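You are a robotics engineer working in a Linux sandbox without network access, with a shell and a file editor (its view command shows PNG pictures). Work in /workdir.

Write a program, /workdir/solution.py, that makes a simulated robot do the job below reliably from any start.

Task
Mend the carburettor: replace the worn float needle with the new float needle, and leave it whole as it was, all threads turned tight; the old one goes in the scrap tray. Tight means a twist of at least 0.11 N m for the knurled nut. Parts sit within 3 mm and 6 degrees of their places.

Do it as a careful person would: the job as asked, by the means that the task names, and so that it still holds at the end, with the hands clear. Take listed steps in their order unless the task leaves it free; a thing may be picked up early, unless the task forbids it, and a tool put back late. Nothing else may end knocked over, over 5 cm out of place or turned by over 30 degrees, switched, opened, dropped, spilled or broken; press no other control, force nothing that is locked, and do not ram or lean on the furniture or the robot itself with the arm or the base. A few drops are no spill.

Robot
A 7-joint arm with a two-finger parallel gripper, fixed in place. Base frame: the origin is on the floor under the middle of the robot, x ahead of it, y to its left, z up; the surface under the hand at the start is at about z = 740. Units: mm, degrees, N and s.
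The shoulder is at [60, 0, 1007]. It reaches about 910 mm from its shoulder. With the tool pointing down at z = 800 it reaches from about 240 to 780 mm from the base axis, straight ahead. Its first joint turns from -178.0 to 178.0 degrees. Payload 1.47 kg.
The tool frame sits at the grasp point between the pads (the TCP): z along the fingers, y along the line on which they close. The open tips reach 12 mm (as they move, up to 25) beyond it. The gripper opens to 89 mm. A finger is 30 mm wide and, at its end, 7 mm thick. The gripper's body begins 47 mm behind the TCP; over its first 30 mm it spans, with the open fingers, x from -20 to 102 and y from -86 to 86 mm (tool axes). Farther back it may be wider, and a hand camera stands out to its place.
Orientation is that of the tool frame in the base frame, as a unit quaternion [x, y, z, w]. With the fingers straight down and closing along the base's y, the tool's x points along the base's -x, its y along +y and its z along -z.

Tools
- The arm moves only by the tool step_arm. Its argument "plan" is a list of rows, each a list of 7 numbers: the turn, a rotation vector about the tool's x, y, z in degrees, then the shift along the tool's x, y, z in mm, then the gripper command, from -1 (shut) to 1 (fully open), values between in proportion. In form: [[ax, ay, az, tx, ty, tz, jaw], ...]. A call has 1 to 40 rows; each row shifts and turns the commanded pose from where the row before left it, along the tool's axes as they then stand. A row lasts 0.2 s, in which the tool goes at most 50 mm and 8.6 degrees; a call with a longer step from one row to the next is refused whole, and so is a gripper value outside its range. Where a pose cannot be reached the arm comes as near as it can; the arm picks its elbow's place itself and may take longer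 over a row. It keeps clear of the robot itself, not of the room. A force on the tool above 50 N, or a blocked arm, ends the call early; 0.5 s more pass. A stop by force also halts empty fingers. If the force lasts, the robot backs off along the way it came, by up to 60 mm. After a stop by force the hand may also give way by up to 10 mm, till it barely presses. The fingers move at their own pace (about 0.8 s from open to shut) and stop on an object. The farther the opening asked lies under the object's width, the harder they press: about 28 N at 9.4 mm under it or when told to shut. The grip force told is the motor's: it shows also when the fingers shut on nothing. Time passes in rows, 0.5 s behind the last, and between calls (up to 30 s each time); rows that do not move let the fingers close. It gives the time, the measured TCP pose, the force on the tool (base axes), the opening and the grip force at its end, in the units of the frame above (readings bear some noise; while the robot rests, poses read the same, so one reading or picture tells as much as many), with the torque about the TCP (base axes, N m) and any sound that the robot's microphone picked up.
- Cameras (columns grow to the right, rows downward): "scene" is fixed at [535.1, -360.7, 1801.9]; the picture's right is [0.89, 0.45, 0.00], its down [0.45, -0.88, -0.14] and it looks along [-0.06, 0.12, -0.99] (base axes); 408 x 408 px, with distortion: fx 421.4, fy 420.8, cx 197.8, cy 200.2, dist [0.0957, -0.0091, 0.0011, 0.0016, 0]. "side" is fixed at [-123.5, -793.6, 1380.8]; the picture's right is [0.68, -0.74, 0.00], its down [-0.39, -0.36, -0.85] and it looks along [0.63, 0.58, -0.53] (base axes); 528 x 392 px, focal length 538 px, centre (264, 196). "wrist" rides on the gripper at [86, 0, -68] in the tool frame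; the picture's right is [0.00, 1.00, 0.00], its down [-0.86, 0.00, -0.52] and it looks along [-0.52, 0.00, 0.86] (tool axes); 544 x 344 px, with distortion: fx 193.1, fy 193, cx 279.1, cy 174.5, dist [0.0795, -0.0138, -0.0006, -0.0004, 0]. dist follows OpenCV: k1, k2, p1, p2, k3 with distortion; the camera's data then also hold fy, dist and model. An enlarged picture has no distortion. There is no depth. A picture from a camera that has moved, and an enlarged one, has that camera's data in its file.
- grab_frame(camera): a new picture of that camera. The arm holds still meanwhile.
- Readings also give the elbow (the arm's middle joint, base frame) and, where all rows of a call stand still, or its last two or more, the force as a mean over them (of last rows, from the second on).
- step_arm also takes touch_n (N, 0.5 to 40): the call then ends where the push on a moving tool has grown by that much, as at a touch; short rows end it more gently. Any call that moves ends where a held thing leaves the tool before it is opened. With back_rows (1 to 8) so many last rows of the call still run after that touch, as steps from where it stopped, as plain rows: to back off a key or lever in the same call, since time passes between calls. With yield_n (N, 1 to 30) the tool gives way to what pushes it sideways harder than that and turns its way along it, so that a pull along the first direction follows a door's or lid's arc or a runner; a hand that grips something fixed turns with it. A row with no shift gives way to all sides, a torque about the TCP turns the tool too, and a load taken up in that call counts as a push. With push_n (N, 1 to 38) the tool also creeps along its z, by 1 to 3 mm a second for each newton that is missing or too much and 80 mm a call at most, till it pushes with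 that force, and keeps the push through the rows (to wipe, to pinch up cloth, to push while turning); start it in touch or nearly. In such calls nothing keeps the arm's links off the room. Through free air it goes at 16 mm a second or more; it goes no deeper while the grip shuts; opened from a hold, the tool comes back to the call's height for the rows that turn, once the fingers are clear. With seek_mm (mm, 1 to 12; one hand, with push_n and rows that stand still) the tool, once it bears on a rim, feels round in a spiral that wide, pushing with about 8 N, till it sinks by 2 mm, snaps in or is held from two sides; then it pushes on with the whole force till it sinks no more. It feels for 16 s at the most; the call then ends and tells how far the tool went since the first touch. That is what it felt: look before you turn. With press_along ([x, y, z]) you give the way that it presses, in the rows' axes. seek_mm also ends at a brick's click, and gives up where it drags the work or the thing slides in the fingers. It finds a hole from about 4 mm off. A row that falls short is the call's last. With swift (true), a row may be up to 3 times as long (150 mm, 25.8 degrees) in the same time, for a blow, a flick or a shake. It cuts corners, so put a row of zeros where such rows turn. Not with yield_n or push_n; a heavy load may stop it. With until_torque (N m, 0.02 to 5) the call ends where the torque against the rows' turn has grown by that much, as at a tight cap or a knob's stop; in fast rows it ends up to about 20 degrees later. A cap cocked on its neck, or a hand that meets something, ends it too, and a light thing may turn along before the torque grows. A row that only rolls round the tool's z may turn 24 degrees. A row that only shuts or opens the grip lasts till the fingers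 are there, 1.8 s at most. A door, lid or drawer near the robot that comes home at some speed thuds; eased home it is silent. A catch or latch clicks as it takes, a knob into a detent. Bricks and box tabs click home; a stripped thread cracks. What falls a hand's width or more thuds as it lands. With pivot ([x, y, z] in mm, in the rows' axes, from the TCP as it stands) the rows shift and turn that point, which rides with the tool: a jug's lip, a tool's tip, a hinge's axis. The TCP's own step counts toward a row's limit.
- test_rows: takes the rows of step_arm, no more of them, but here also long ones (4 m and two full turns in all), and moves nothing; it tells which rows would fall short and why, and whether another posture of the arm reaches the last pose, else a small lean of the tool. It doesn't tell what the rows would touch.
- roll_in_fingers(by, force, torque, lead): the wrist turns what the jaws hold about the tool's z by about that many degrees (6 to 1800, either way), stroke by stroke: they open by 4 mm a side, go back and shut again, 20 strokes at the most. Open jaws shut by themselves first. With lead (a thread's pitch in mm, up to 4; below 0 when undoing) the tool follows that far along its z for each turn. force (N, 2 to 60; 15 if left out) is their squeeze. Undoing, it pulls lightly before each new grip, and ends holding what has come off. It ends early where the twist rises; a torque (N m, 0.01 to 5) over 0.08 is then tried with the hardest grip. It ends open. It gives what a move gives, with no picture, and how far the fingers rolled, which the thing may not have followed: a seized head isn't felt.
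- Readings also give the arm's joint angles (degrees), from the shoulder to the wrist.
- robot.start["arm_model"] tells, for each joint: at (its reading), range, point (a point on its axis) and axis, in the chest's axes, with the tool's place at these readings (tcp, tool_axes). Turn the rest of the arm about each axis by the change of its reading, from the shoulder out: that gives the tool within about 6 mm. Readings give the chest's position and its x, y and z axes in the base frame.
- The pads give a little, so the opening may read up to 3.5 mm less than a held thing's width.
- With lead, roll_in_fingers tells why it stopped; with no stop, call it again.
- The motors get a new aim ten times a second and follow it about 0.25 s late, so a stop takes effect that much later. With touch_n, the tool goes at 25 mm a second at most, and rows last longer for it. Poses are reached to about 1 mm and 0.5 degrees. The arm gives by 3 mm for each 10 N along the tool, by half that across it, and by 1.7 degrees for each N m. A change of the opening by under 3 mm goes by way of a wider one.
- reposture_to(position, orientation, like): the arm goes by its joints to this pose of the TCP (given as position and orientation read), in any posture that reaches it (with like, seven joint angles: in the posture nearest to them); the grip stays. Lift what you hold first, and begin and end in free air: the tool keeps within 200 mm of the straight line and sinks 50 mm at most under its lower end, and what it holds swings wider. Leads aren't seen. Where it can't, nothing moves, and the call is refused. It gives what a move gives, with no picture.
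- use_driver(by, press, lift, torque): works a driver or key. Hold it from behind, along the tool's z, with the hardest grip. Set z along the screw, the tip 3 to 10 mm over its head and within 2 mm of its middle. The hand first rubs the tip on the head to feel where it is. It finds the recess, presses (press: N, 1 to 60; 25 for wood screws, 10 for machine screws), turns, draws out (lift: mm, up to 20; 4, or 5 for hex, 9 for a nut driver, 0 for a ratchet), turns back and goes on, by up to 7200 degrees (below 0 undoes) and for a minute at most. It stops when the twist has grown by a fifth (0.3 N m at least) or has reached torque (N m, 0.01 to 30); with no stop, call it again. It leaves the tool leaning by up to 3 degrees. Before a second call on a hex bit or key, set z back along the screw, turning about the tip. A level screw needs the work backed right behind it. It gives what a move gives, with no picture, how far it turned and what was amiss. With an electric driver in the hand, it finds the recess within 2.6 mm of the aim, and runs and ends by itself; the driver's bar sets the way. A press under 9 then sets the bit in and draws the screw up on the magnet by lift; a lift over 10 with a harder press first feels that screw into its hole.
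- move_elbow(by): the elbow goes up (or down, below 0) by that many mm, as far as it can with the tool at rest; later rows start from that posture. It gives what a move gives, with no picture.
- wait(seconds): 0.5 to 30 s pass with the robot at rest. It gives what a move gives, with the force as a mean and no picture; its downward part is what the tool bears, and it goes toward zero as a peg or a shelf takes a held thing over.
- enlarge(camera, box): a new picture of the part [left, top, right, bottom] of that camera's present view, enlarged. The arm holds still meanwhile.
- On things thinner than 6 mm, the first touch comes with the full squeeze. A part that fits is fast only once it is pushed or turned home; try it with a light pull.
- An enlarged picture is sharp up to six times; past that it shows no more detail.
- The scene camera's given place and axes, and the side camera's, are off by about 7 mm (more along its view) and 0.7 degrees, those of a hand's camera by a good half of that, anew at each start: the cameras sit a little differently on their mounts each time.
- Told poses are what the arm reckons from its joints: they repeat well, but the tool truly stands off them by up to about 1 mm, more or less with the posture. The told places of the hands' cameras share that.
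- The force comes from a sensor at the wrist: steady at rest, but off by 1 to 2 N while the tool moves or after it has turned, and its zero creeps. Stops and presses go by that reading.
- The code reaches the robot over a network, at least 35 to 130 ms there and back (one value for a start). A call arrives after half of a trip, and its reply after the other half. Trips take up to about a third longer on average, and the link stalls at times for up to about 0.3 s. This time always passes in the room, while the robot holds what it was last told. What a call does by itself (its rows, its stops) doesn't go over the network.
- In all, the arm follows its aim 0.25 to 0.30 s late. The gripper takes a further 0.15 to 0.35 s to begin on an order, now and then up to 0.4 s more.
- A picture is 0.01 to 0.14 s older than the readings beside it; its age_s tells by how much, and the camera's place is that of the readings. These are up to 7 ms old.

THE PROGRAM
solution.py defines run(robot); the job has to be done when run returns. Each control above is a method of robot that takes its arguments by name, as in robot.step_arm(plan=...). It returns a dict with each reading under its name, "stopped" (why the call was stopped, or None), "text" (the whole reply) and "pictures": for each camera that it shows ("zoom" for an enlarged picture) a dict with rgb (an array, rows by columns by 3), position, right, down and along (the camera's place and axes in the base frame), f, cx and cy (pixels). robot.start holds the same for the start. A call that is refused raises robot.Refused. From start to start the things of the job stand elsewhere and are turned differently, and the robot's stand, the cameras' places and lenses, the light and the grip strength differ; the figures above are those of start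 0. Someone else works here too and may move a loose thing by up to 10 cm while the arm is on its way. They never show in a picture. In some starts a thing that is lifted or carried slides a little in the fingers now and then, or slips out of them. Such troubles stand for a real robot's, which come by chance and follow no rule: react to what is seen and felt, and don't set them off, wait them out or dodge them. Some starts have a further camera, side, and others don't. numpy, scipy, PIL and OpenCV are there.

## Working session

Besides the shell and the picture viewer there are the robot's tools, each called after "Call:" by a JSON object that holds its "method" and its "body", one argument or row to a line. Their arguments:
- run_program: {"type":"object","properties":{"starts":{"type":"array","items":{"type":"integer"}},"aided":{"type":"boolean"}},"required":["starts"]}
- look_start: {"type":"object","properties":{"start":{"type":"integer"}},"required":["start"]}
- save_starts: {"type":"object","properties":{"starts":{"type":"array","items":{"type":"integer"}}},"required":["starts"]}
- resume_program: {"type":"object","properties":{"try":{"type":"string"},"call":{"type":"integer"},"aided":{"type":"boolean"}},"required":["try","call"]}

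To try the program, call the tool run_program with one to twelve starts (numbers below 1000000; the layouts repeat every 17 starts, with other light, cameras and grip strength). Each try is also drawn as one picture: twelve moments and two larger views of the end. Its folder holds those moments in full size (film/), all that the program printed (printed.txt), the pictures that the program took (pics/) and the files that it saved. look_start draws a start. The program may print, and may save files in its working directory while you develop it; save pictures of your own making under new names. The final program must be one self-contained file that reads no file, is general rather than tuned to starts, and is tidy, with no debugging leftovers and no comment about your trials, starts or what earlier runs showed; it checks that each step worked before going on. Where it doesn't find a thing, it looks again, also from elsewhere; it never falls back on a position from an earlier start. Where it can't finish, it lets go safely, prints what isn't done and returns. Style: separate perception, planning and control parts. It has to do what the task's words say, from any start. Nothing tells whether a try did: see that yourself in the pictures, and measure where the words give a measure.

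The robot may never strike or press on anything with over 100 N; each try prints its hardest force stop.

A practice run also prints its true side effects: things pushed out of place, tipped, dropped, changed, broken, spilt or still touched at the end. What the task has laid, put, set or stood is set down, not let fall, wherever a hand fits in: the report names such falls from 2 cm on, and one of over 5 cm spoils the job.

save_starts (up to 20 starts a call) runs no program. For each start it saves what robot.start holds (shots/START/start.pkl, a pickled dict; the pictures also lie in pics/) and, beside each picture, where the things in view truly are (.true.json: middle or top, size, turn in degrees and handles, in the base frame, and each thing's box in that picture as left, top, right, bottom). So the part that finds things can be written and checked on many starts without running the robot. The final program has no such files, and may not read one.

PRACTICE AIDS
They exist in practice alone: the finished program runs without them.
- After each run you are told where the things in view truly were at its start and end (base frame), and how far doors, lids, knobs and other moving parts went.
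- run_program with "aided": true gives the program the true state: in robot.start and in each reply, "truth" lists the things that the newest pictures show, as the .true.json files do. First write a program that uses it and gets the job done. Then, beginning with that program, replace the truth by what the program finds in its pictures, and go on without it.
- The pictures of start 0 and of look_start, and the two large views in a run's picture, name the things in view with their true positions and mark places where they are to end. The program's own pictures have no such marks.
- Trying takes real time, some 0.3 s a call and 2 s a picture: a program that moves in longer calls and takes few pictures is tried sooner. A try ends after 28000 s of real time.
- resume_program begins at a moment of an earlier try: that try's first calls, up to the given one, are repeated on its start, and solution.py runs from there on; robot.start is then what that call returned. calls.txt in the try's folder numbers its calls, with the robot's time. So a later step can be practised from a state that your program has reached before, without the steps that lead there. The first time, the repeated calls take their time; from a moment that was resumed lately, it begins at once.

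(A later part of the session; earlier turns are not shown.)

View /tmp/v.png

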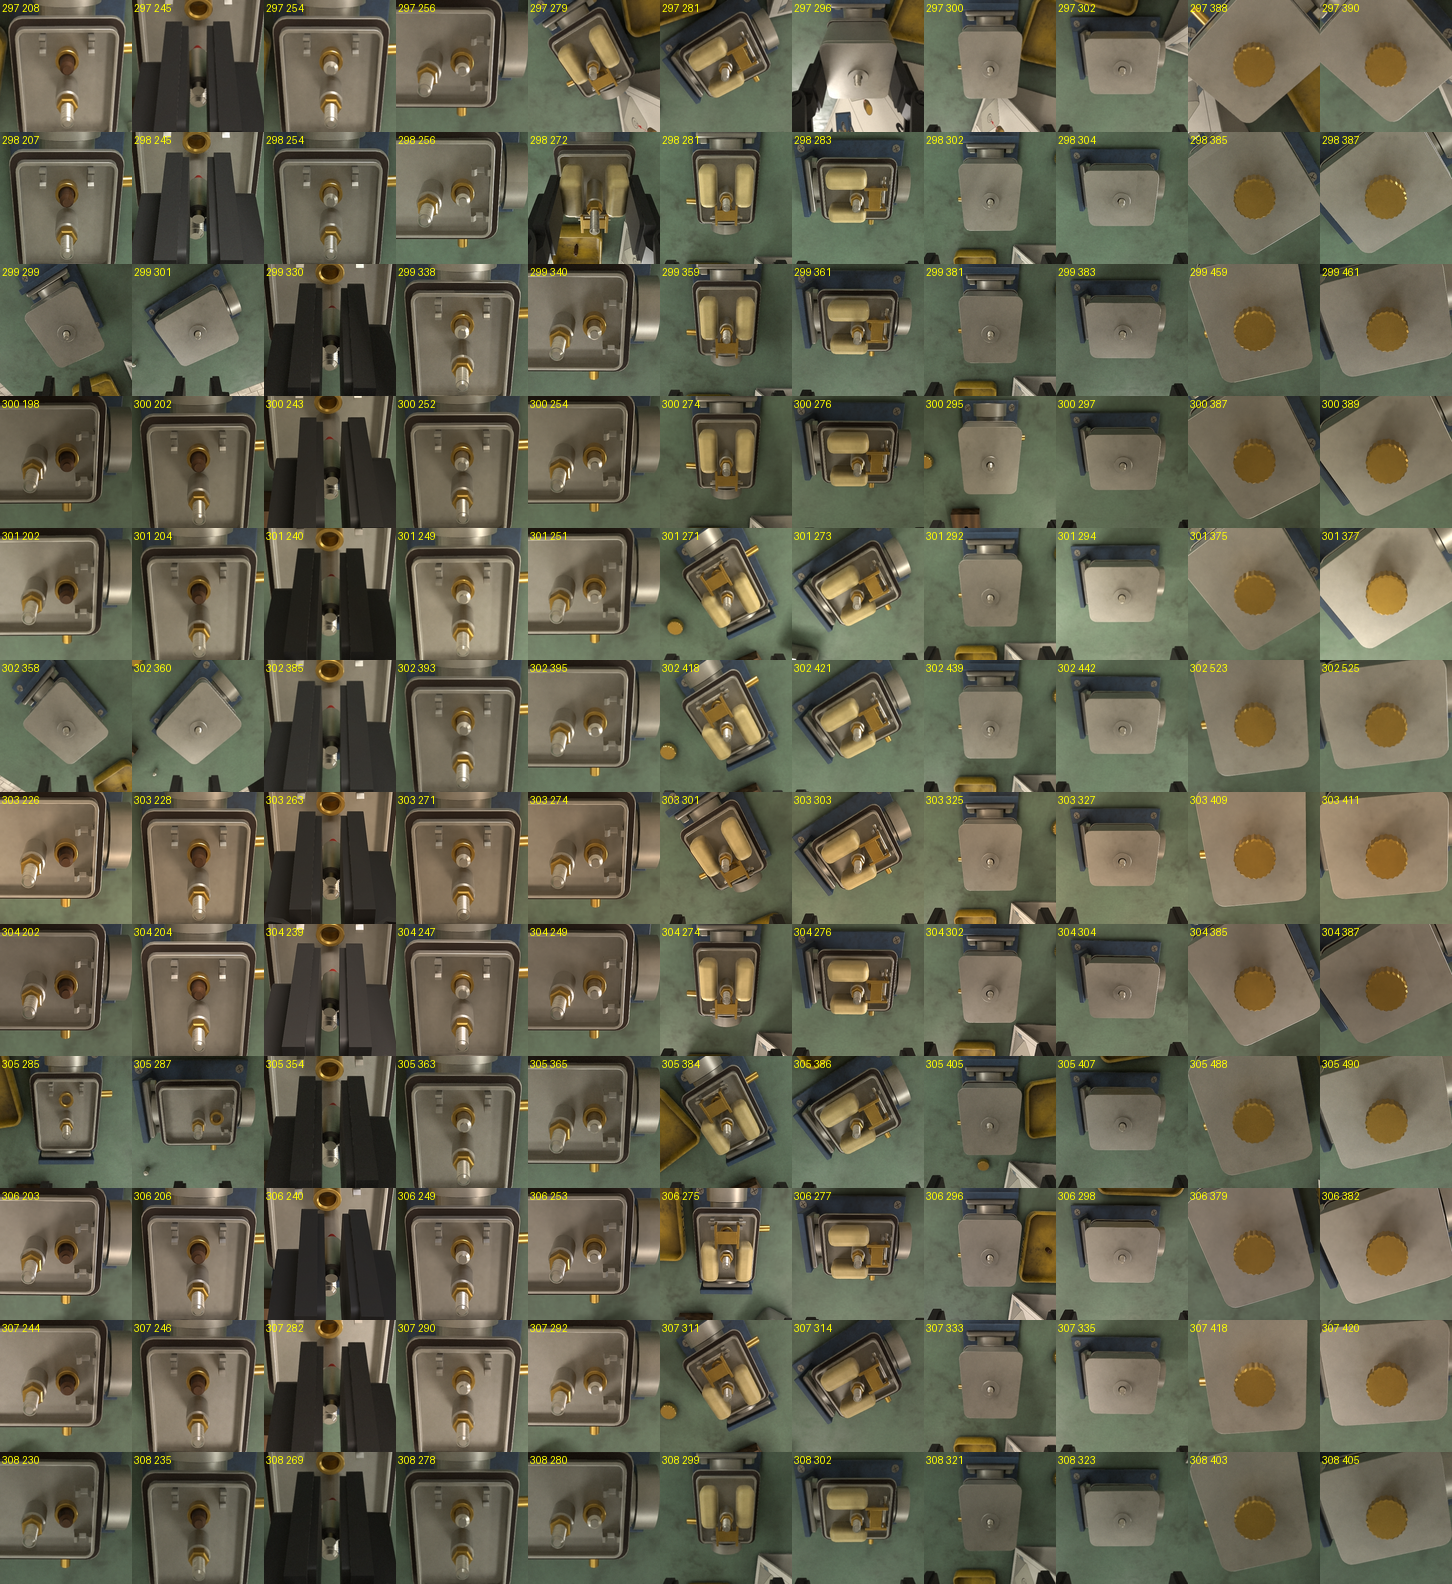

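Call:
{"method": "run_program", "body": {
  "starts": [309,310,311,312,313,314,315,316,317,318,319,320]
}}

```text
start 309: the program ran to its end; ended at 719 s after 351 calls; force stops 0; side effects: none; picture: runs/059_start309/film.png
truly, at the start (base frame, mm): new float needle middle [472.0, 432.0, 750.0], turned -162.0 degrees; float chamber middle [523.0, 191.0, 829.0], turned -45.0 degrees; knurled nut middle [523.0, 191.0, 854.0], turned -45.0 degrees; carb scrap top [578.0, 289.0, 744.0], turned 62.0 degrees; carburettor leaflet middle [804.0, -32.0, 873.0], turned -62.0 degrees
truly, at the end (base frame, mm): float chamber middle [523.0, 191.0, 829.0], turned -45.0 degrees; knurled nut middle [523.0, 191.0, 854.0], turned -54.0 degrees; worn float needle middle [577.0, 291.0, 754.0], turned -87.0 degrees; carb scrap top [578.0, 289.0, 744.0], turned 62.0 degrees; scrap tray middle [578.0, 289.0, 752.0], turned 62.0 degrees; needle block middle [438.0, 346.0, 750.0], turned -45.0 degrees; carburettor leaflet middle [804.0, -32.0, 873.0], turned -62.0 degrees
Trying again: the fingers have not closed on the float.

start 310: the program ran to its end; ended at 733 s after 357 calls; force stops 0; side effects: none; picture: runs/059_start310/film.png
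truly, at the start (base frame, mm): new float needle middle [414.0, -184.0, 743.0], turned -89.0 degrees; float chamber middle [455.0, -85.0, 829.0], turned -90.0 degrees; knurled nut middle [455.0, -85.0, 854.0], turned -90.0 degrees; carb scrap top [425.0, -285.0, 744.0], turned -90.0 degrees; scrap tray middle [425.0, -285.0, 752.0], turned -90.0 degrees; carburettor leaflet middle [591.0, -413.0, 873.0], turned -89.0 degrees
truly, at the end (base frame, mm): float chamber middle [455.0, -85.0, 829.0], turned -90.0 degrees; knurled nut middle [455.0, -85.0, 854.0], turned -111.0 degrees; worn float needle middle [424.0, -286.0, 754.0], turned -120.0 degrees; carb scrap top [425.0, -285.0, 744.0], turned -90.0 degrees; needle block middle [505.0, 85.0, 750.0], turned -90.0 degrees; scrap tray middle [425.0, -285.0, 752.0], turned -90.0 degrees; carburettor leaflet middle [591.0, -413.0, 873.0], turned -89.0 degrees

start 311: the program ran to its end; ended at 743 s after 396 calls; force stops 0; side effects: none; picture: runs/059_start311/film.png
truly, at the start (base frame, mm): float chamber middle [405.0, -185.0, 829.0], turned -90.0 degrees; knurled nut middle [405.0, -185.0, 854.0], turned -90.0 degrees; carb scrap top [375.0, -385.0, 744.0], turned -90.0 degrees; scrap tray middle [375.0, -385.0, 752.0], turned -90.0 degrees; carburettor leaflet middle [541.0, -519.0, 873.0], turned -90.0 degrees
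truly, at the end (base frame, mm): float chamber middle [405.0, -185.0, 829.0], turned -90.0 degrees; knurled nut middle [405.0, -185.0, 854.0], turned 48.0 degrees; worn float needle middle [376.0, -385.0, 754.0], turned -120.0 degrees; carb scrap top [375.0, -385.0, 744.0], turned -90.0 degrees; needle block middle [455.0, -15.0, 750.0], turned -90.0 degrees; scrap tray middle [375.0, -385.0, 752.0], turned -90.0 degrees; carburettor leaflet middle [541.0, -519.0, 873.0], turned -90.0 degrees
Trying again: the arm stopped: stopped in row 1: the held thing left the tool; the commanded pose is now the measured one.
Trying again: the arm stopped: stopped in row 2: the held thing left the tool; the commanded pose is now the measured one.
Trying again: the arm stopped: stopped in row 8: the held thing left the tool; the commanded pose is now the measured one.

start 312: the program ran to its end; ended at 633 s after 335 calls; force stops 0; side effects: none; picture: runs/059_start312/film.png
truly, at the start (base frame, mm): new float needle middle [437.0, 229.0, 750.0], turned -99.0 degrees; float chamber middle [488.0, 297.0, 829.0], turned -45.0 degrees; knurled nut middle [488.0, 297.0, 854.0], turned -45.0 degrees; carb scrap top [608.0, 134.0, 744.0], turned -45.0 degrees
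truly, at the end (base frame, mm): float chamber middle [488.0, 297.0, 829.0], turned -45.0 degrees; knurled nut middle [488.0, 297.0, 854.0], turned -88.0 degrees; worn float needle middle [607.0, 135.0, 754.0], turned -76.0 degrees; carb scrap top [608.0, 134.0, 744.0], turned -45.0 degrees; needle block middle [403.0, 453.0, 750.0], turned -45.0 degrees; scrap tray middle [608.0, 134.0, 752.0], turned -45.0 degrees; carburettor leaflet middle [822.0, 152.0, 873.0], turned -45.0 degrees

start 313: the program ran to its end; ended at 681 s after 343 calls; force stops 0; side effects: none; picture: runs/059_start313/film.png
truly, at the start (base frame, mm): new float needle middle [499.0, 173.0, 750.0], turned -126.0 degrees; float chamber middle [453.0, 262.0, 829.0], turned -45.0 degrees; knurled nut middle [453.0, 262.0, 854.0], turned -45.0 degrees; carb scrap top [516.0, 362.0, 744.0], turned -138.0 degrees; carburettor leaflet middle [729.0, 145.0, 873.0], turned -46.0 degrees; scrap tray middle [516.0, 362.0, 752.0], turned -138.0 degrees
truly, at the end (base frame, mm): new float needle middle [464.0, 250.0, 822.0], turned -115.0 degrees; float chamber middle [452.0, 262.0, 829.0], turned -45.0 degrees; knurled nut middle [453.0, 262.0, 854.0], turned -30.0 degrees; worn float needle middle [516.0, 363.0, 754.0], turned 12.0 degrees; carb scrap top [516.0, 362.0, 744.0], turned -138.0 degrees; scrap tray middle [516.0, 362.0, 752.0], turned -138.0 degrees; needle block middle [368.0, 417.0, 750.0], turned -45.0 degrees; carburettor leaflet middle [729.0, 145.0, 873.0], turned -46.0 degrees

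start 314: the program ran to its end; ended at 694 s after 348 calls; force stops 0; side effects: none; picture: runs/059_start314/film.png
truly, at the start (base frame, mm): float chamber middle [488.0, 297.0, 829.0], turned -45.0 degrees; knurled nut middle [488.0, 297.0, 854.0], turned -45.0 degrees; carb scrap top [552.0, 380.0, 744.0], turned -149.0 degrees; needle block middle [403.0, 453.0, 750.0], turned -45.0 degrees
truly, at the end (base frame, mm): float chamber middle [488.0, 297.0, 829.0], turned -45.0 degrees; knurled nut middle [488.0, 297.0, 854.0], turned -27.0 degrees; worn float needle middle [552.0, 379.0, 754.0], turned 31.0 degrees; carb scrap top [552.0, 380.0, 744.0], turned -149.0 degrees; scrap tray middle [552.0, 380.0, 752.0], turned -149.0 degrees; carburettor leaflet middle [710.0, 112.0, 873.0], turned -63.0 degrees; needle block middle [403.0, 453.0, 750.0], turned -45.0 degrees

start 315: the program ran to its end; ended at 669 s after 340 calls; force stops 0; side effects: none; picture: runs/059_start315/film.png
truly, at the start (base frame, mm): new float needle middle [443.0, 18.0, 750.0], turned -99.0 degrees; float chamber middle [405.0, -235.0, 829.0], turned -90.0 degrees; knurled nut middle [405.0, -235.0, 854.0], turned -90.0 degrees; carb scrap top [375.0, -435.0, 744.0], turned -90.0 degrees; scrap tray middle [375.0, -435.0, 752.0], turned -90.0 degrees; carburettor leaflet middle [549.0, -580.0, 873.0], turned -90.0 degrees
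truly, at the end (base frame, mm): float chamber middle [406.0, -234.0, 829.0], turned -90.0 degrees; knurled nut middle [405.0, -235.0, 854.0], turned 43.0 degrees; worn float needle middle [375.0, -434.0, 754.0], turned -120.0 degrees; carb scrap top [375.0, -435.0, 744.0], turned -90.0 degrees; needle block middle [455.0, -65.0, 750.0], turned -90.0 degrees; scrap tray middle [375.0, -435.0, 752.0], turned -90.0 degrees; carburettor leaflet middle [549.0, -580.0, 873.0], turned -90.0 degrees

start 316: the program ran to its end; ended at 845 s after 416 calls; force stops 0; side effects: none; picture: runs/059_start316/film.png
truly, at the start (base frame, mm): new float needle middle [100.0, 562.0, 743.0], turned -105.0 degrees; float chamber middle [185.0, 505.0, 829.0], turned 0.0 degrees; knurled nut middle [185.0, 505.0, 854.0], turned 0.0 degrees; carb scrap top [385.0, 475.0, 744.0], turned 0.0 degrees; needle block middle [15.0, 555.0, 750.0], turned 0.0 degrees; scrap tray middle [385.0, 475.0, 752.0], turned 0.0 degrees
truly, at the end (base frame, mm): float chamber middle [185.0, 505.0, 829.0], turned 0.0 degrees; knurled nut middle [185.0, 505.0, 854.0], turned -28.0 degrees; worn float needle middle [383.0, 475.0, 754.0], turned 0.0 degrees; carb scrap top [385.0, 475.0, 744.0], turned 0.0 degrees; needle block middle [15.0, 555.0, 750.0], turned 0.0 degrees; scrap tray middle [385.0, 475.0, 752.0], turned 0.0 degrees; carburettor leaflet middle [530.0, 648.0, 873.0], turned 0.0 degrees

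start 317: the program ran to its end; ended at 649 s after 340 calls; force stops 0; side effects: none; picture: runs/059_start317/film.png
truly, at the start (base frame, mm): float chamber middle [455.0, -235.0, 829.0], turned -90.0 degrees; knurled nut middle [455.0, -235.0, 854.0], turned -90.0 degrees; carb scrap top [425.0, -435.0, 744.0], turned -90.0 degrees; scrap tray middle [425.0, -435.0, 752.0], turned -90.0 degrees
truly, at the end (base frame, mm): float chamber middle [455.0, -235.0, 829.0], turned -90.0 degrees; knurled nut middle [455.0, -235.0, 854.0], turned -151.0 degrees; worn float needle middle [425.0, -433.0, 754.0], turned -121.0 degrees; carb scrap top [425.0, -435.0, 744.0], turned -90.0 degrees; needle block middle [505.0, -65.0, 750.0], turned -90.0 degrees; scrap tray middle [425.0, -435.0, 752.0], turned -90.0 degrees; carburettor leaflet middle [594.0, -567.0, 873.0], turned -89.0 degrees

start 318: the program ran to its end; ended at 729 s after 381 calls; force stops 0; side effects: none; picture: runs/059_start318/film.png
truly, at the start (base frame, mm): float chamber middle [155.0, -488.0, 829.0], turned -135.0 degrees; knurled nut middle [155.0, -488.0, 854.0], turned -135.0 degrees; carb scrap top [-7.0, -608.0, 744.0], turned -135.0 degrees
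truly, at the end (base frame, mm): float chamber middle [155.0, -488.0, 829.0], turned -135.0 degrees; knurled nut middle [155.0, -488.0, 854.0], turned -112.0 degrees; worn float needle middle [-8.0, -608.0, 754.0], turned -166.0 degrees; carb scrap top [-7.0, -608.0, 744.0], turned -135.0 degrees; needle block middle [311.0, -403.0, 750.0], turned -135.0 degrees; scrap tray middle [-7.0, -608.0, 752.0], turned -135.0 degrees; carburettor leaflet middle [-3.0, -826.0, 873.0], turned -135.0 degrees
Trying again: the fingers have not closed on the nut.

start 319: the program ran to its end; ended at 1055 s after 519 calls; force stops 0; side effects: none; picture: runs/059_start319/film.png
truly, at the start (base frame, mm): new float needle middle [487.0, 275.0, 743.0], turned 146.0 degrees; float chamber middle [453.0, 332.0, 829.0], turned -45.0 degrees; knurled nut middle [453.0, 332.0, 854.0], turned -45.0 degrees; carb scrap top [573.0, 170.0, 744.0], turned -45.0 degrees; needle block middle [368.0, 488.0, 750.0], turned -45.0 degrees
truly, at the end (base frame, mm): float chamber middle [452.0, 333.0, 829.0], turned -45.0 degrees; knurled nut middle [453.0, 332.0, 854.0], turned -94.0 degrees; worn float needle middle [571.0, 169.0, 754.0], turned -75.0 degrees; carb scrap top [573.0, 170.0, 744.0], turned -45.0 degrees; needle block middle [368.0, 488.0, 750.0], turned -45.0 degrees; scrap tray middle [573.0, 170.0, 752.0], turned -45.0 degrees; carburettor leaflet middle [803.0, 185.0, 873.0], turned -46.0 degrees
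Trying again: the fingers have not closed on the new needle.

start 320: the program ran to its end; ended at 790 s after 397 calls; force stops 0; side effects: none; picture: runs/059_start320/film.png
truly, at the start (base frame, mm): new float needle middle [348.0, 369.0, 743.0], turned -141.0 degrees; float chamber middle [417.0, 297.0, 829.0], turned -45.0 degrees; knurled nut middle [417.0, 297.0, 854.0], turned -45.0 degrees; carb scrap top [537.0, 134.0, 744.0], turned -45.0 degrees; needle block middle [332.0, 453.0, 750.0], turned -45.0 degrees; scrap tray middle [537.0, 134.0, 752.0], turned -45.0 degrees; carburettor leaflet middle [753.0, 152.0, 873.0], turned -46.0 degrees
truly, at the end (base frame, mm): float chamber middle [417.0, 297.0, 829.0], turned -45.0 degrees; knurled nut middle [417.0, 297.0, 854.0], turned -87.0 degrees; worn float needle middle [540.0, 137.0, 754.0], turned -75.0 degrees; carb scrap top [537.0, 134.0, 744.0], turned -45.0 degrees; needle block middle [332.0, 453.0, 750.0], turned -45.0 degrees; scrap tray middle [537.0, 134.0, 752.0], turned -45.0 degrees; carburettor leaflet middle [753.0, 152.0, 873.0], turned -46.0 degrees
Trying again: the fingers have not closed on the float.
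```

```bash
cd /workdir && python3 tools/inner.py 059
```

```text
(no output)
```

View /tmp/v.png

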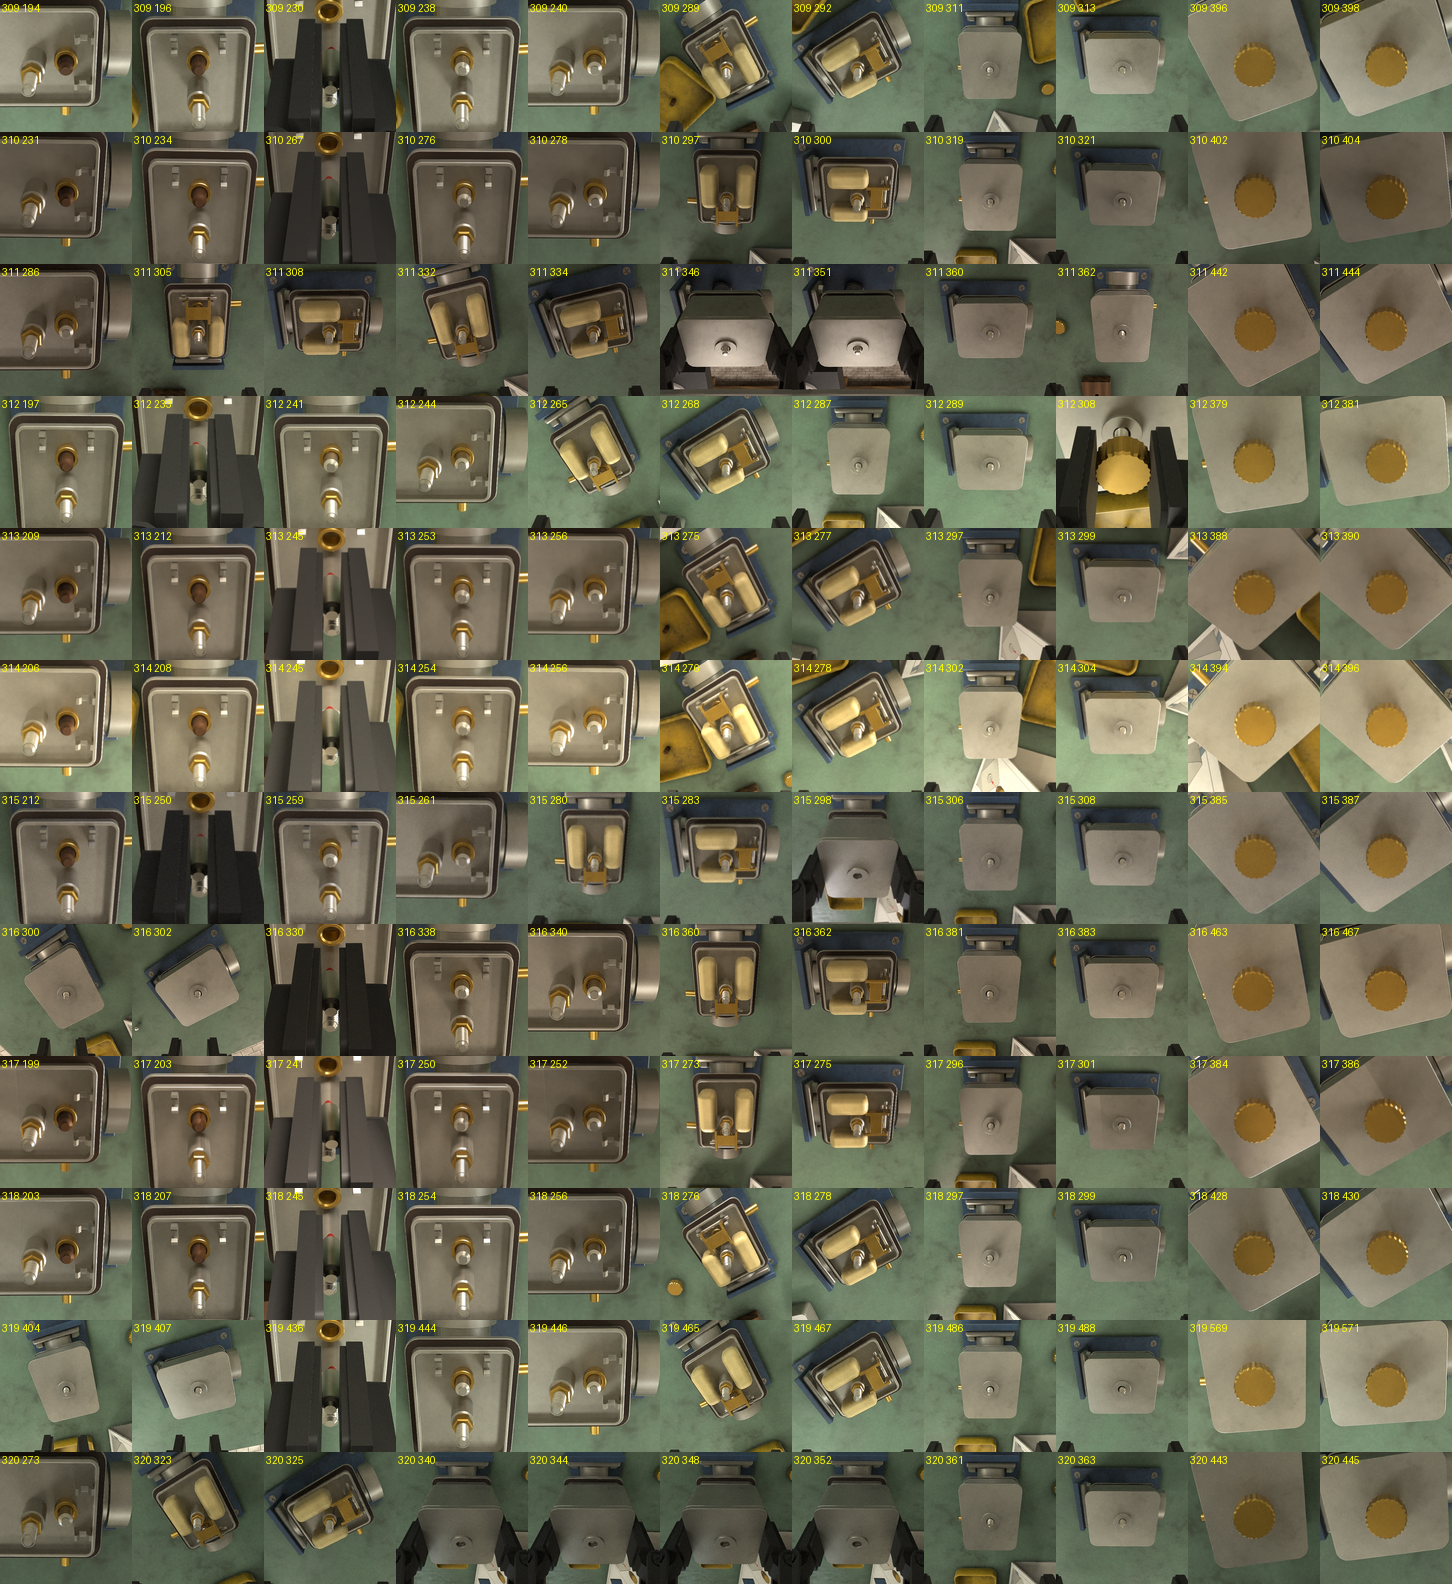

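```bash
cd /workdir && cp solution.py /tmp/final_solution.py && for s in 311 314 320; do echo == $s; tail -16 runs/059_start$s/calls.txt; done
```

```text
== 311
381 720.8 s step_arm
382 722.0 s step_arm
383 723.2 s step_arm
384 724.6 s step_arm
385 727.6 s step_arm
386 729.3 s step_arm
387 730.5 s step_arm
388 731.9 s step_arm
389 733.0 s step_arm
390 734.2 s step_arm
391 735.4 s step_arm
392 737.9 s step_arm
393 737.9 s enlarge
394 741.6 s step_arm
395 741.6 s enlarge
396 742.8 s step_arm
== 314
333 671.9 s step_arm
334 673.1 s step_arm
335 676.4 s step_arm
336 678.0 s step_arm
337 679.2 s step_arm
338 680.7 s step_arm
339 681.8 s step_arm
340 683.5 s step_arm
341 684.7 s step_arm
342 687.0 s step_arm
343 687.9 s move_elbow
344 688.8 s move_elbow
345 688.9 s enlarge
346 692.8 s step_arm
347 692.9 s enlarge
348 694.0 s step_arm
== 320
382 767.4 s step_arm
383 768.6 s step_arm
384 769.9 s step_arm
385 771.4 s step_arm
386 774.4 s step_arm
387 775.7 s step_arm
388 777.2 s step_arm
389 778.7 s step_arm
390 780.2 s step_arm
391 781.5 s step_arm
392 782.9 s step_arm
393 785.2 s step_arm
394 785.4 s enlarge
395 789.1 s step_arm
396 789.2 s enlarge
397 790.4 s step_arm
```

```bash
cd /workdir && cat > solution.py <<'EOF'
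def run(robot):
    zero = robot.start["wrist_torque"][2]
    print("opening", robot.start["opening"], "grip", robot.start["gripper_force"], "zero", zero)
    out = []
    for _ in range(6):
        r = robot.step_arm(plan=[[0, 0, 1.0, 0, 0, 0, -0.775]] * 2)
        out.append(round(r["wrist_torque"][2] - zero, 3))
    print("twist after each 2 degrees:", out)
    robot.step_arm(plan=[[0, 0, 0, 0, 0, 0, -0.2]])
    robot.step_arm(plan=[[0, 0, 0, 0, 0, -30, -0.2]] * 3)
    robot.grab_frame(camera="wrist")
EOF
```

```text
(no output)
```

Call:
{"method": "resume_program", "body": {
  "try": "059_start311",
  "call": 388
}}

```text
start 311: the program ran to its end; ended at 740 s after 9 calls; force stops 0; side effects: none; picture: runs/060_start311/film.png
truly, at the start (base frame, mm): float chamber middle [405.0, -185.0, 829.0], turned -90.0 degrees; knurled nut middle [405.0, -185.0, 854.0], turned -90.0 degrees; carb scrap top [375.0, -385.0, 744.0], turned -90.0 degrees; scrap tray middle [375.0, -385.0, 752.0], turned -90.0 degrees; carburettor leaflet middle [541.0, -519.0, 873.0], turned -90.0 degrees
truly, at the end (base frame, mm): float chamber middle [405.0, -185.0, 829.0], turned -90.0 degrees; knurled nut middle [405.0, -185.0, 854.0], turned 45.0 degrees; worn float needle middle [376.0, -385.0, 754.0], turned -120.0 degrees; carb scrap top [375.0, -385.0, 744.0], turned -90.0 degrees; needle block middle [455.0, -15.0, 750.0], turned -90.0 degrees; scrap tray middle [375.0, -385.0, 752.0], turned -90.0 degrees; carburettor leaflet middle [541.0, -519.0, 873.0], turned -90.0 degrees
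opening 21.6 grip 27.9 zero 0.02
twist after each 2 degrees: [0.11, 0.2, 0.19, 0.15, 0.2, 0.19]
```

Call:
{"method": "resume_program", "body": {
  "try": "059_start314",
  "call": 338
}}

```text
start 314: the program ran to its end; ended at 690 s after 9 calls; force stops 0; side effects: none; picture: runs/061_start314/film.png
truly, at the start (base frame, mm): float chamber middle [488.0, 297.0, 829.0], turned -45.0 degrees; knurled nut middle [488.0, 297.0, 854.0], turned -45.0 degrees; carb scrap top [552.0, 380.0, 744.0], turned -149.0 degrees; needle block middle [403.0, 453.0, 750.0], turned -45.0 degrees
truly, at the end (base frame, mm): float chamber middle [488.0, 297.0, 829.0], turned -45.0 degrees; knurled nut middle [488.0, 297.0, 854.0], turned -28.0 degrees; worn float needle middle [552.0, 379.0, 754.0], turned 31.0 degrees; carb scrap top [552.0, 380.0, 744.0], turned -149.0 degrees; scrap tray middle [552.0, 380.0, 752.0], turned -149.0 degrees; needle block middle [403.0, 453.0, 750.0], turned -45.0 degrees; carburettor leaflet middle [710.0, 112.0, 873.0], turned -63.0 degrees
opening 22.0 grip 28.1 zero 0.06
twist after each 2 degrees: [0.11, 0.09, 0.06, 0.02, 0.04, 0.02]
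```

Call:
{"method": "resume_program", "body": {
  "try": "059_start320",
  "call": 389
}}

```text
start 320: the program ran to its end; ended at 788 s after 9 calls; force stops 0; side effects: none; picture: runs/062_start320/film.png
truly, at the start (base frame, mm): new float needle middle [348.0, 369.0, 743.0], turned -141.0 degrees; float chamber middle [417.0, 297.0, 829.0], turned -45.0 degrees; knurled nut middle [417.0, 297.0, 854.0], turned -45.0 degrees; carb scrap top [537.0, 134.0, 744.0], turned -45.0 degrees; needle block middle [332.0, 453.0, 750.0], turned -45.0 degrees; scrap tray middle [537.0, 134.0, 752.0], turned -45.0 degrees; carburettor leaflet middle [753.0, 152.0, 873.0], turned -46.0 degrees
truly, at the end (base frame, mm): float chamber middle [417.0, 297.0, 829.0], turned -45.0 degrees; knurled nut middle [417.0, 297.0, 854.0], turned -88.0 degrees; worn float needle middle [540.0, 137.0, 754.0], turned -75.0 degrees; carb scrap top [537.0, 134.0, 744.0], turned -45.0 degrees; needle block middle [332.0, 453.0, 750.0], turned -45.0 degrees; scrap tray middle [537.0, 134.0, 752.0], turned -45.0 degrees; carburettor leaflet middle [753.0, 152.0, 873.0], turned -46.0 degrees
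opening 21.6 grip 28.1 zero -0.03
twist after each 2 degrees: [0.14, 0.19, 0.2, 0.2, 0.22, 0.21]
```

```bash
cd /workdir && cp /tmp/final_solution.py solution.py && cmp solution.py runs/059_start320/solution.py && echo restored
```

```text
restored
```

```bash
cd /workdir && cmp solution.py /tmp/final_solution.py && cat > solution.py <<'EOF'
SHUT, OPEN = -0.775, -0.236
def run(robot):
    def step(rows, **k):
        return robot.step_arm(plan=rows, **k)
    def show(tag, r):
        print(tag, "torque", r["wrist_torque"], "force", r["wrist_force"], "opening", r["opening"], "grip", r["gripper_force"])
    show("start", robot.start)
    r = step([[0, 0, 3.0, 0, 0, 0, SHUT]] * 10, until_torque=0.125)
    show("check turn", r); print(r["stopped"])
    r = step([[0, 0, 0, 0, 0, 0, OPEN]]); show("open", r)
    r = step([[0, 0, 0, 0, 0, 0, OPEN]] * 4); show("open, at rest", r)
    zero = r["wrist_torque"][2]
    r = step([[0, 0, 0, 0, 0, 0, SHUT]]); show("shut", r)
    out = []
    for _ in range(16):
        r = step([[0, 0, 1.0, 0, 0, 0, SHUT]] * 2)
        out.append(round(r["wrist_torque"][2] - zero, 2))
    print("tightening, each 2 degrees:", out); show("end", r)
    r = step([[0, 0, 0, 0, 0, 0, OPEN]]); show("open", r)
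    step([[0, 0, 0, 0, 0, -30, OPEN]] * 3)
    robot.grab_frame(camera="wrist")
EOF
```

```text
(no output)
```

Call:
{"method": "resume_program", "body": {
  "try": "059_start314",
  "call": 338
}}

```text
start 314: the program ran to its end; ended at 707 s after 23 calls; force stops 0; side effects: none; picture: runs/063_start314/film.png
truly, at the start (base frame, mm): float chamber middle [488.0, 297.0, 829.0], turned -45.0 degrees; knurled nut middle [488.0, 297.0, 854.0], turned -45.0 degrees; carb scrap top [552.0, 380.0, 744.0], turned -149.0 degrees; needle block middle [403.0, 453.0, 750.0], turned -45.0 degrees
truly, at the end (base frame, mm): float chamber middle [488.0, 297.0, 829.0], turned -45.0 degrees; knurled nut middle [488.0, 297.0, 854.0], turned -30.0 degrees; worn float needle middle [552.0, 379.0, 754.0], turned 31.0 degrees; carb scrap top [552.0, 380.0, 744.0], turned -149.0 degrees; scrap tray middle [552.0, 380.0, 752.0], turned -149.0 degrees; needle block middle [403.0, 453.0, 750.0], turned -45.0 degrees; carburettor leaflet middle [710.0, 112.0, 873.0], turned -63.0 degrees
start torque [-0.17, -0.02, 0.06] force [-0.6, -1.2, 0.1] opening 22.0 grip 28.1
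check turn torque [-0.04, -0.02, -0.08] force [-0.2, -1.5, 1.2] opening 21.6 grip 27.9
stopped in row 7: the torque grew by the amount asked; the commanded pose is now the measured one
open torque [0.02, -0.01, 0.01] force [-0.1, -0.1, 1.2] opening 34.0 grip 0.0
open, at rest torque [0.01, 0.0, 0.01] force [0.0, -0.1, 1.2] opening 34.0 grip 0.0
shut torque [0.0, 0.0, -0.01] force [0.1, 0.0, 1.4] opening 21.6 grip 28.1
tightening, each 2 degrees: [0.14, 0.2, 0.17, 0.16, 0.13, 0.16, 0.16, 0.12, 0.09, 0.08, 0.09, 0.12, 0.17, 0.16, 0.16, 0.15]
end torque [0.02, -0.06, 0.16] force [-0.2, 0.3, 2.9] opening 22.0 grip 28.4
open torque [-0.1, -0.01, 0.02] force [0.0, 0.7, 2.8] opening 33.6 grip 0.1
```

```bash
cd /workdir && cp /tmp/final_solution.py solution.py && cmp solution.py runs/059_start320/solution.py && echo restored
```

```text
restored
```

```bash
cd /workdir && cat > solution.py <<'EOF'
SHUT, OPEN = -0.775, -0.236
def run(robot):
    def step(rows, **k):
        return robot.step_arm(plan=rows, **k)
    def nut(r):
        t = r.get("truth") or []
        t = t.get("things", t) if isinstance(t, dict) else t
        for x in (t.values() if isinstance(t, dict) else t):
            if "nut" in str(x):
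                return x
    def angle():
        x = nut(robot.grab_frame(camera="wrist"))
        return x and next((v for k, v in x.items() if "turn" in k), x)
    r = step([[0, 0, 3.0, 0, 0, 0, SHUT]] * 10, until_torque=0.125)
    r = step([[0, 0, 0, 0, 0, 0, OPEN]])
    r = step([[0, 0, 0, 0, 0, 0, OPEN]] * 4)
    zero = r["wrist_torque"][2]
    print(nut(robot.grab_frame(camera="wrist")))
    r = step([[0, 0, 0, 0, 0, 0, SHUT]])
    print("shut", round(r["wrist_torque"][2] - zero, 2), angle())
    for name, sign, sizes in (("undo", -1, [0.7] * 6 + [2] * 4 + [5] * 5), ("tighten", 1, [5] * 3 + [2.5] * 12)):
        out = []
        for size in sizes:
            r = step([[0, 0, sign * size, 0, 0, 0, SHUT]])
            out.append((round(r["wrist_torque"][2] - zero, 2), angle()))
        print(name, out)
    step([[0, 0, 0, 0, 0, 0, OPEN]])
    step([[0, 0, 0, 0, 0, -30, OPEN]] * 3)
EOF
```

```text
(no output)
```

Call:
{"method": "resume_program", "body": {
  "try": "059_start314",
  "call": 338,
  "aided": true
}}

```text
start 314: the program ran to its end; ended at 718 s after 68 calls; force stops 0; side effects: none; picture: runs/064_start314/film.png
truly, at the start (base frame, mm): float chamber middle [488.0, 297.0, 829.0], turned -45.0 degrees; knurled nut middle [488.0, 297.0, 854.0], turned -45.0 degrees; carb scrap top [552.0, 380.0, 744.0], turned -149.0 degrees; needle block middle [403.0, 453.0, 750.0], turned -45.0 degrees
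truly, at the end (base frame, mm): float chamber middle [488.0, 297.0, 829.0], turned -45.0 degrees; knurled nut middle [488.0, 297.0, 854.0], turned -27.0 degrees; worn float needle middle [552.0, 379.0, 754.0], turned 31.0 degrees; carb scrap top [552.0, 380.0, 744.0], turned -149.0 degrees; scrap tray middle [552.0, 380.0, 752.0], turned -149.0 degrees; needle block middle [403.0, 453.0, 750.0], turned -45.0 degrees; carburettor leaflet middle [710.0, 112.0, 873.0], turned -63.0 degrees
ntre': [488.0, 297.0, 854.0], 'size': [22.0, 22.0, 14.0], 'yaw': 0.0, 'tilt': 0, 'foot_top_z': [847.0, 861.0]}), (-0.03, {'name': 'knurled nut', 'centre': [488.0, 297.0, 854.0], 'size': [22.0, 22.0, 14.0], 'yaw': 5.0, 'tilt': 0, 'foot_top_z': [847.0, 861.0]})]
tighten [(0.02, {'name': 'knurled nut', 'centre': [488.0, 297.0, 854.0], 'size': [22.0, 22.0, 14.0], 'yaw': 0.0, 'tilt': 0, 'foot_top_z': [847.0, 861.0]}), (0.05, {'name': 'knurled nut', 'centre': [488.0, 297.0, 854.0], 'size': [22.0, 22.0, 14.0], 'yaw': -5.0, 'tilt': 0, 'foot_top_z': [847.0, 861.0]}), (0.01, {'name': 'knurled nut', 'centre': [488.0, 297.0, 854.0], 'size': [22.0, 22.0, 14.0], 'yaw': -10.0, 'tilt': 0, 'foot_top_z': [847.0, 861.0]}), (0.06, {'name': 'knurled nut', 'centre': [488.0, 297.0, 854.0], 'size': [22.0, 22.0, 14.0], 'yaw': -12.0, 'tilt': 0, 'foot_top_z': [847.0, 861.0]}), (0.05, {'name': 'knurled nut', 'centre': [488.0, 297.0, 854.0], 'size': [22.0, 22.0, 14.0], 'yaw': -15.0, 'tilt': 0, 'foot_top_z': [847.0, 861.0]}), (0.11, {'name': 'knurled nut', 'centre': [488.0, 297.0, 854.0], 'size': [22.0, 22.0, 14.0], 'yaw': -17.0, 'tilt': 0, 'foot_top_z': [847.0, 861.0]}), (0.11, {'name': 'knurled nut', 'centre': [488.0, 297.0, 854.0], 'size': [22.0, 22.0, 14.0], 'yaw': -19.0, 'tilt': 0, 'foot_top_z': [847.0, 861.0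]}), (0.14, {'name': 'knurled nut', 'centre': [488.0, 297.0, 854.0], 'size': [22.0, 22.0, 14.0], 'yaw': -20.0, 'tilt': 0, 'foot_top_z': [847.0, 861.0]}), (0.12, {'name': 'knurled nut', 'centre': [488.0, 297.0, 854.0], 'size': [22.0, 22.0, 14.0], 'yaw': -22.0, 'tilt': 0, 'foot_top_z': [847.0, 861.0]}), (0.18, {'name': 'knurled nut', 'centre': [488.0, 297.0, 854.0], 'size': [22.0, 22.0, 14.0], 'yaw': -23.0, 'tilt': 0, 'foot_top_z': [847.0, 861.0]}), (0.17, {'name': 'knurled nut', 'centre': [488.0, 297.0, 854.0], 'size': [22.0, 22.0, 14.0], 'yaw': -24.0, 'tilt': 0, 'foot_top_z': [847.0, 861.0]}), (0.2, {'name': 'knurled nut', 'centre': [488.0, 297.0, 854.0], 'size': [22.0, 22.0, 14.0], 'yaw': -25.0, 'tilt': 0, 'foot_top_z': [847.0, 861.0]}), (0.19, {'name': 'knurled nut', 'centre': [488.0, 297.0, 854.0], 'size': [22.0, 22.0, 14.0], 'yaw': -26.0, 'tilt': 0, 'foot_top_z': [847.0, 861.0]}), (0.19, {'name': 'knurled nut', 'centre': [488.0, 297.0, 854.0], 'size': [22.0, 22.0, 14.0], 'yaw': -27.0, 'tilt': 0, 'foot_top_z': [847.0, 861.0]}), (0.2, {'name': 'knurled nut', 'centre': [488.0, 297.0, 854.0], 'size': [22.0, 22.0, 14.0], 'yaw': -27.0, 'tilt': 0, 'foot_top_z': [847.0, 861.0]})]
```

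```bash
cd /workdir && cp solution.py tools/twist.py && cp /tmp/final_solution.py solution.py && cmp solution.py runs/059_start320/solution.py && echo restored
```

```text
restored
```

```bash
cd /workdir && sed -E "s/\{'name': 'knurled nut'[^}]*'yaw': (-?[0-9.]+)[^}]*\}/\1/g" runs/064_start314/printed.txt; cat src/*.py | cmp - solution.py && echo "solution.py = src"; python3 -m py_compile solution.py && echo compiles
```

```text
-27.0
shut 0.05 -27.0
undo [(-0.11, -27.0), (-0.12, -27.0), (-0.1, -27.0), (-0.12, -27.0), (-0.18, -27.0), (-0.16, -27.0), (-0.17, -26.0), (-0.19, -24.0), (-0.13, -22.0), (-0.11, -20.0), (-0.03, -15.0), (-0.07, -10.0), (-0.05, -5.0), (-0.05, 0.0), (-0.03, 5.0)]
tighten [(0.02, 0.0), (0.05, -5.0), (0.01, -10.0), (0.06, -12.0), (0.05, -15.0), (0.11, -17.0), (0.11, -19.0), (0.14, -20.0), (0.12, -22.0), (0.18, -23.0), (0.17, -24.0), (0.2, -25.0), (0.19, -26.0), (0.19, -27.0), (0.2, -27.0)]
solution.py = src
compiles
```

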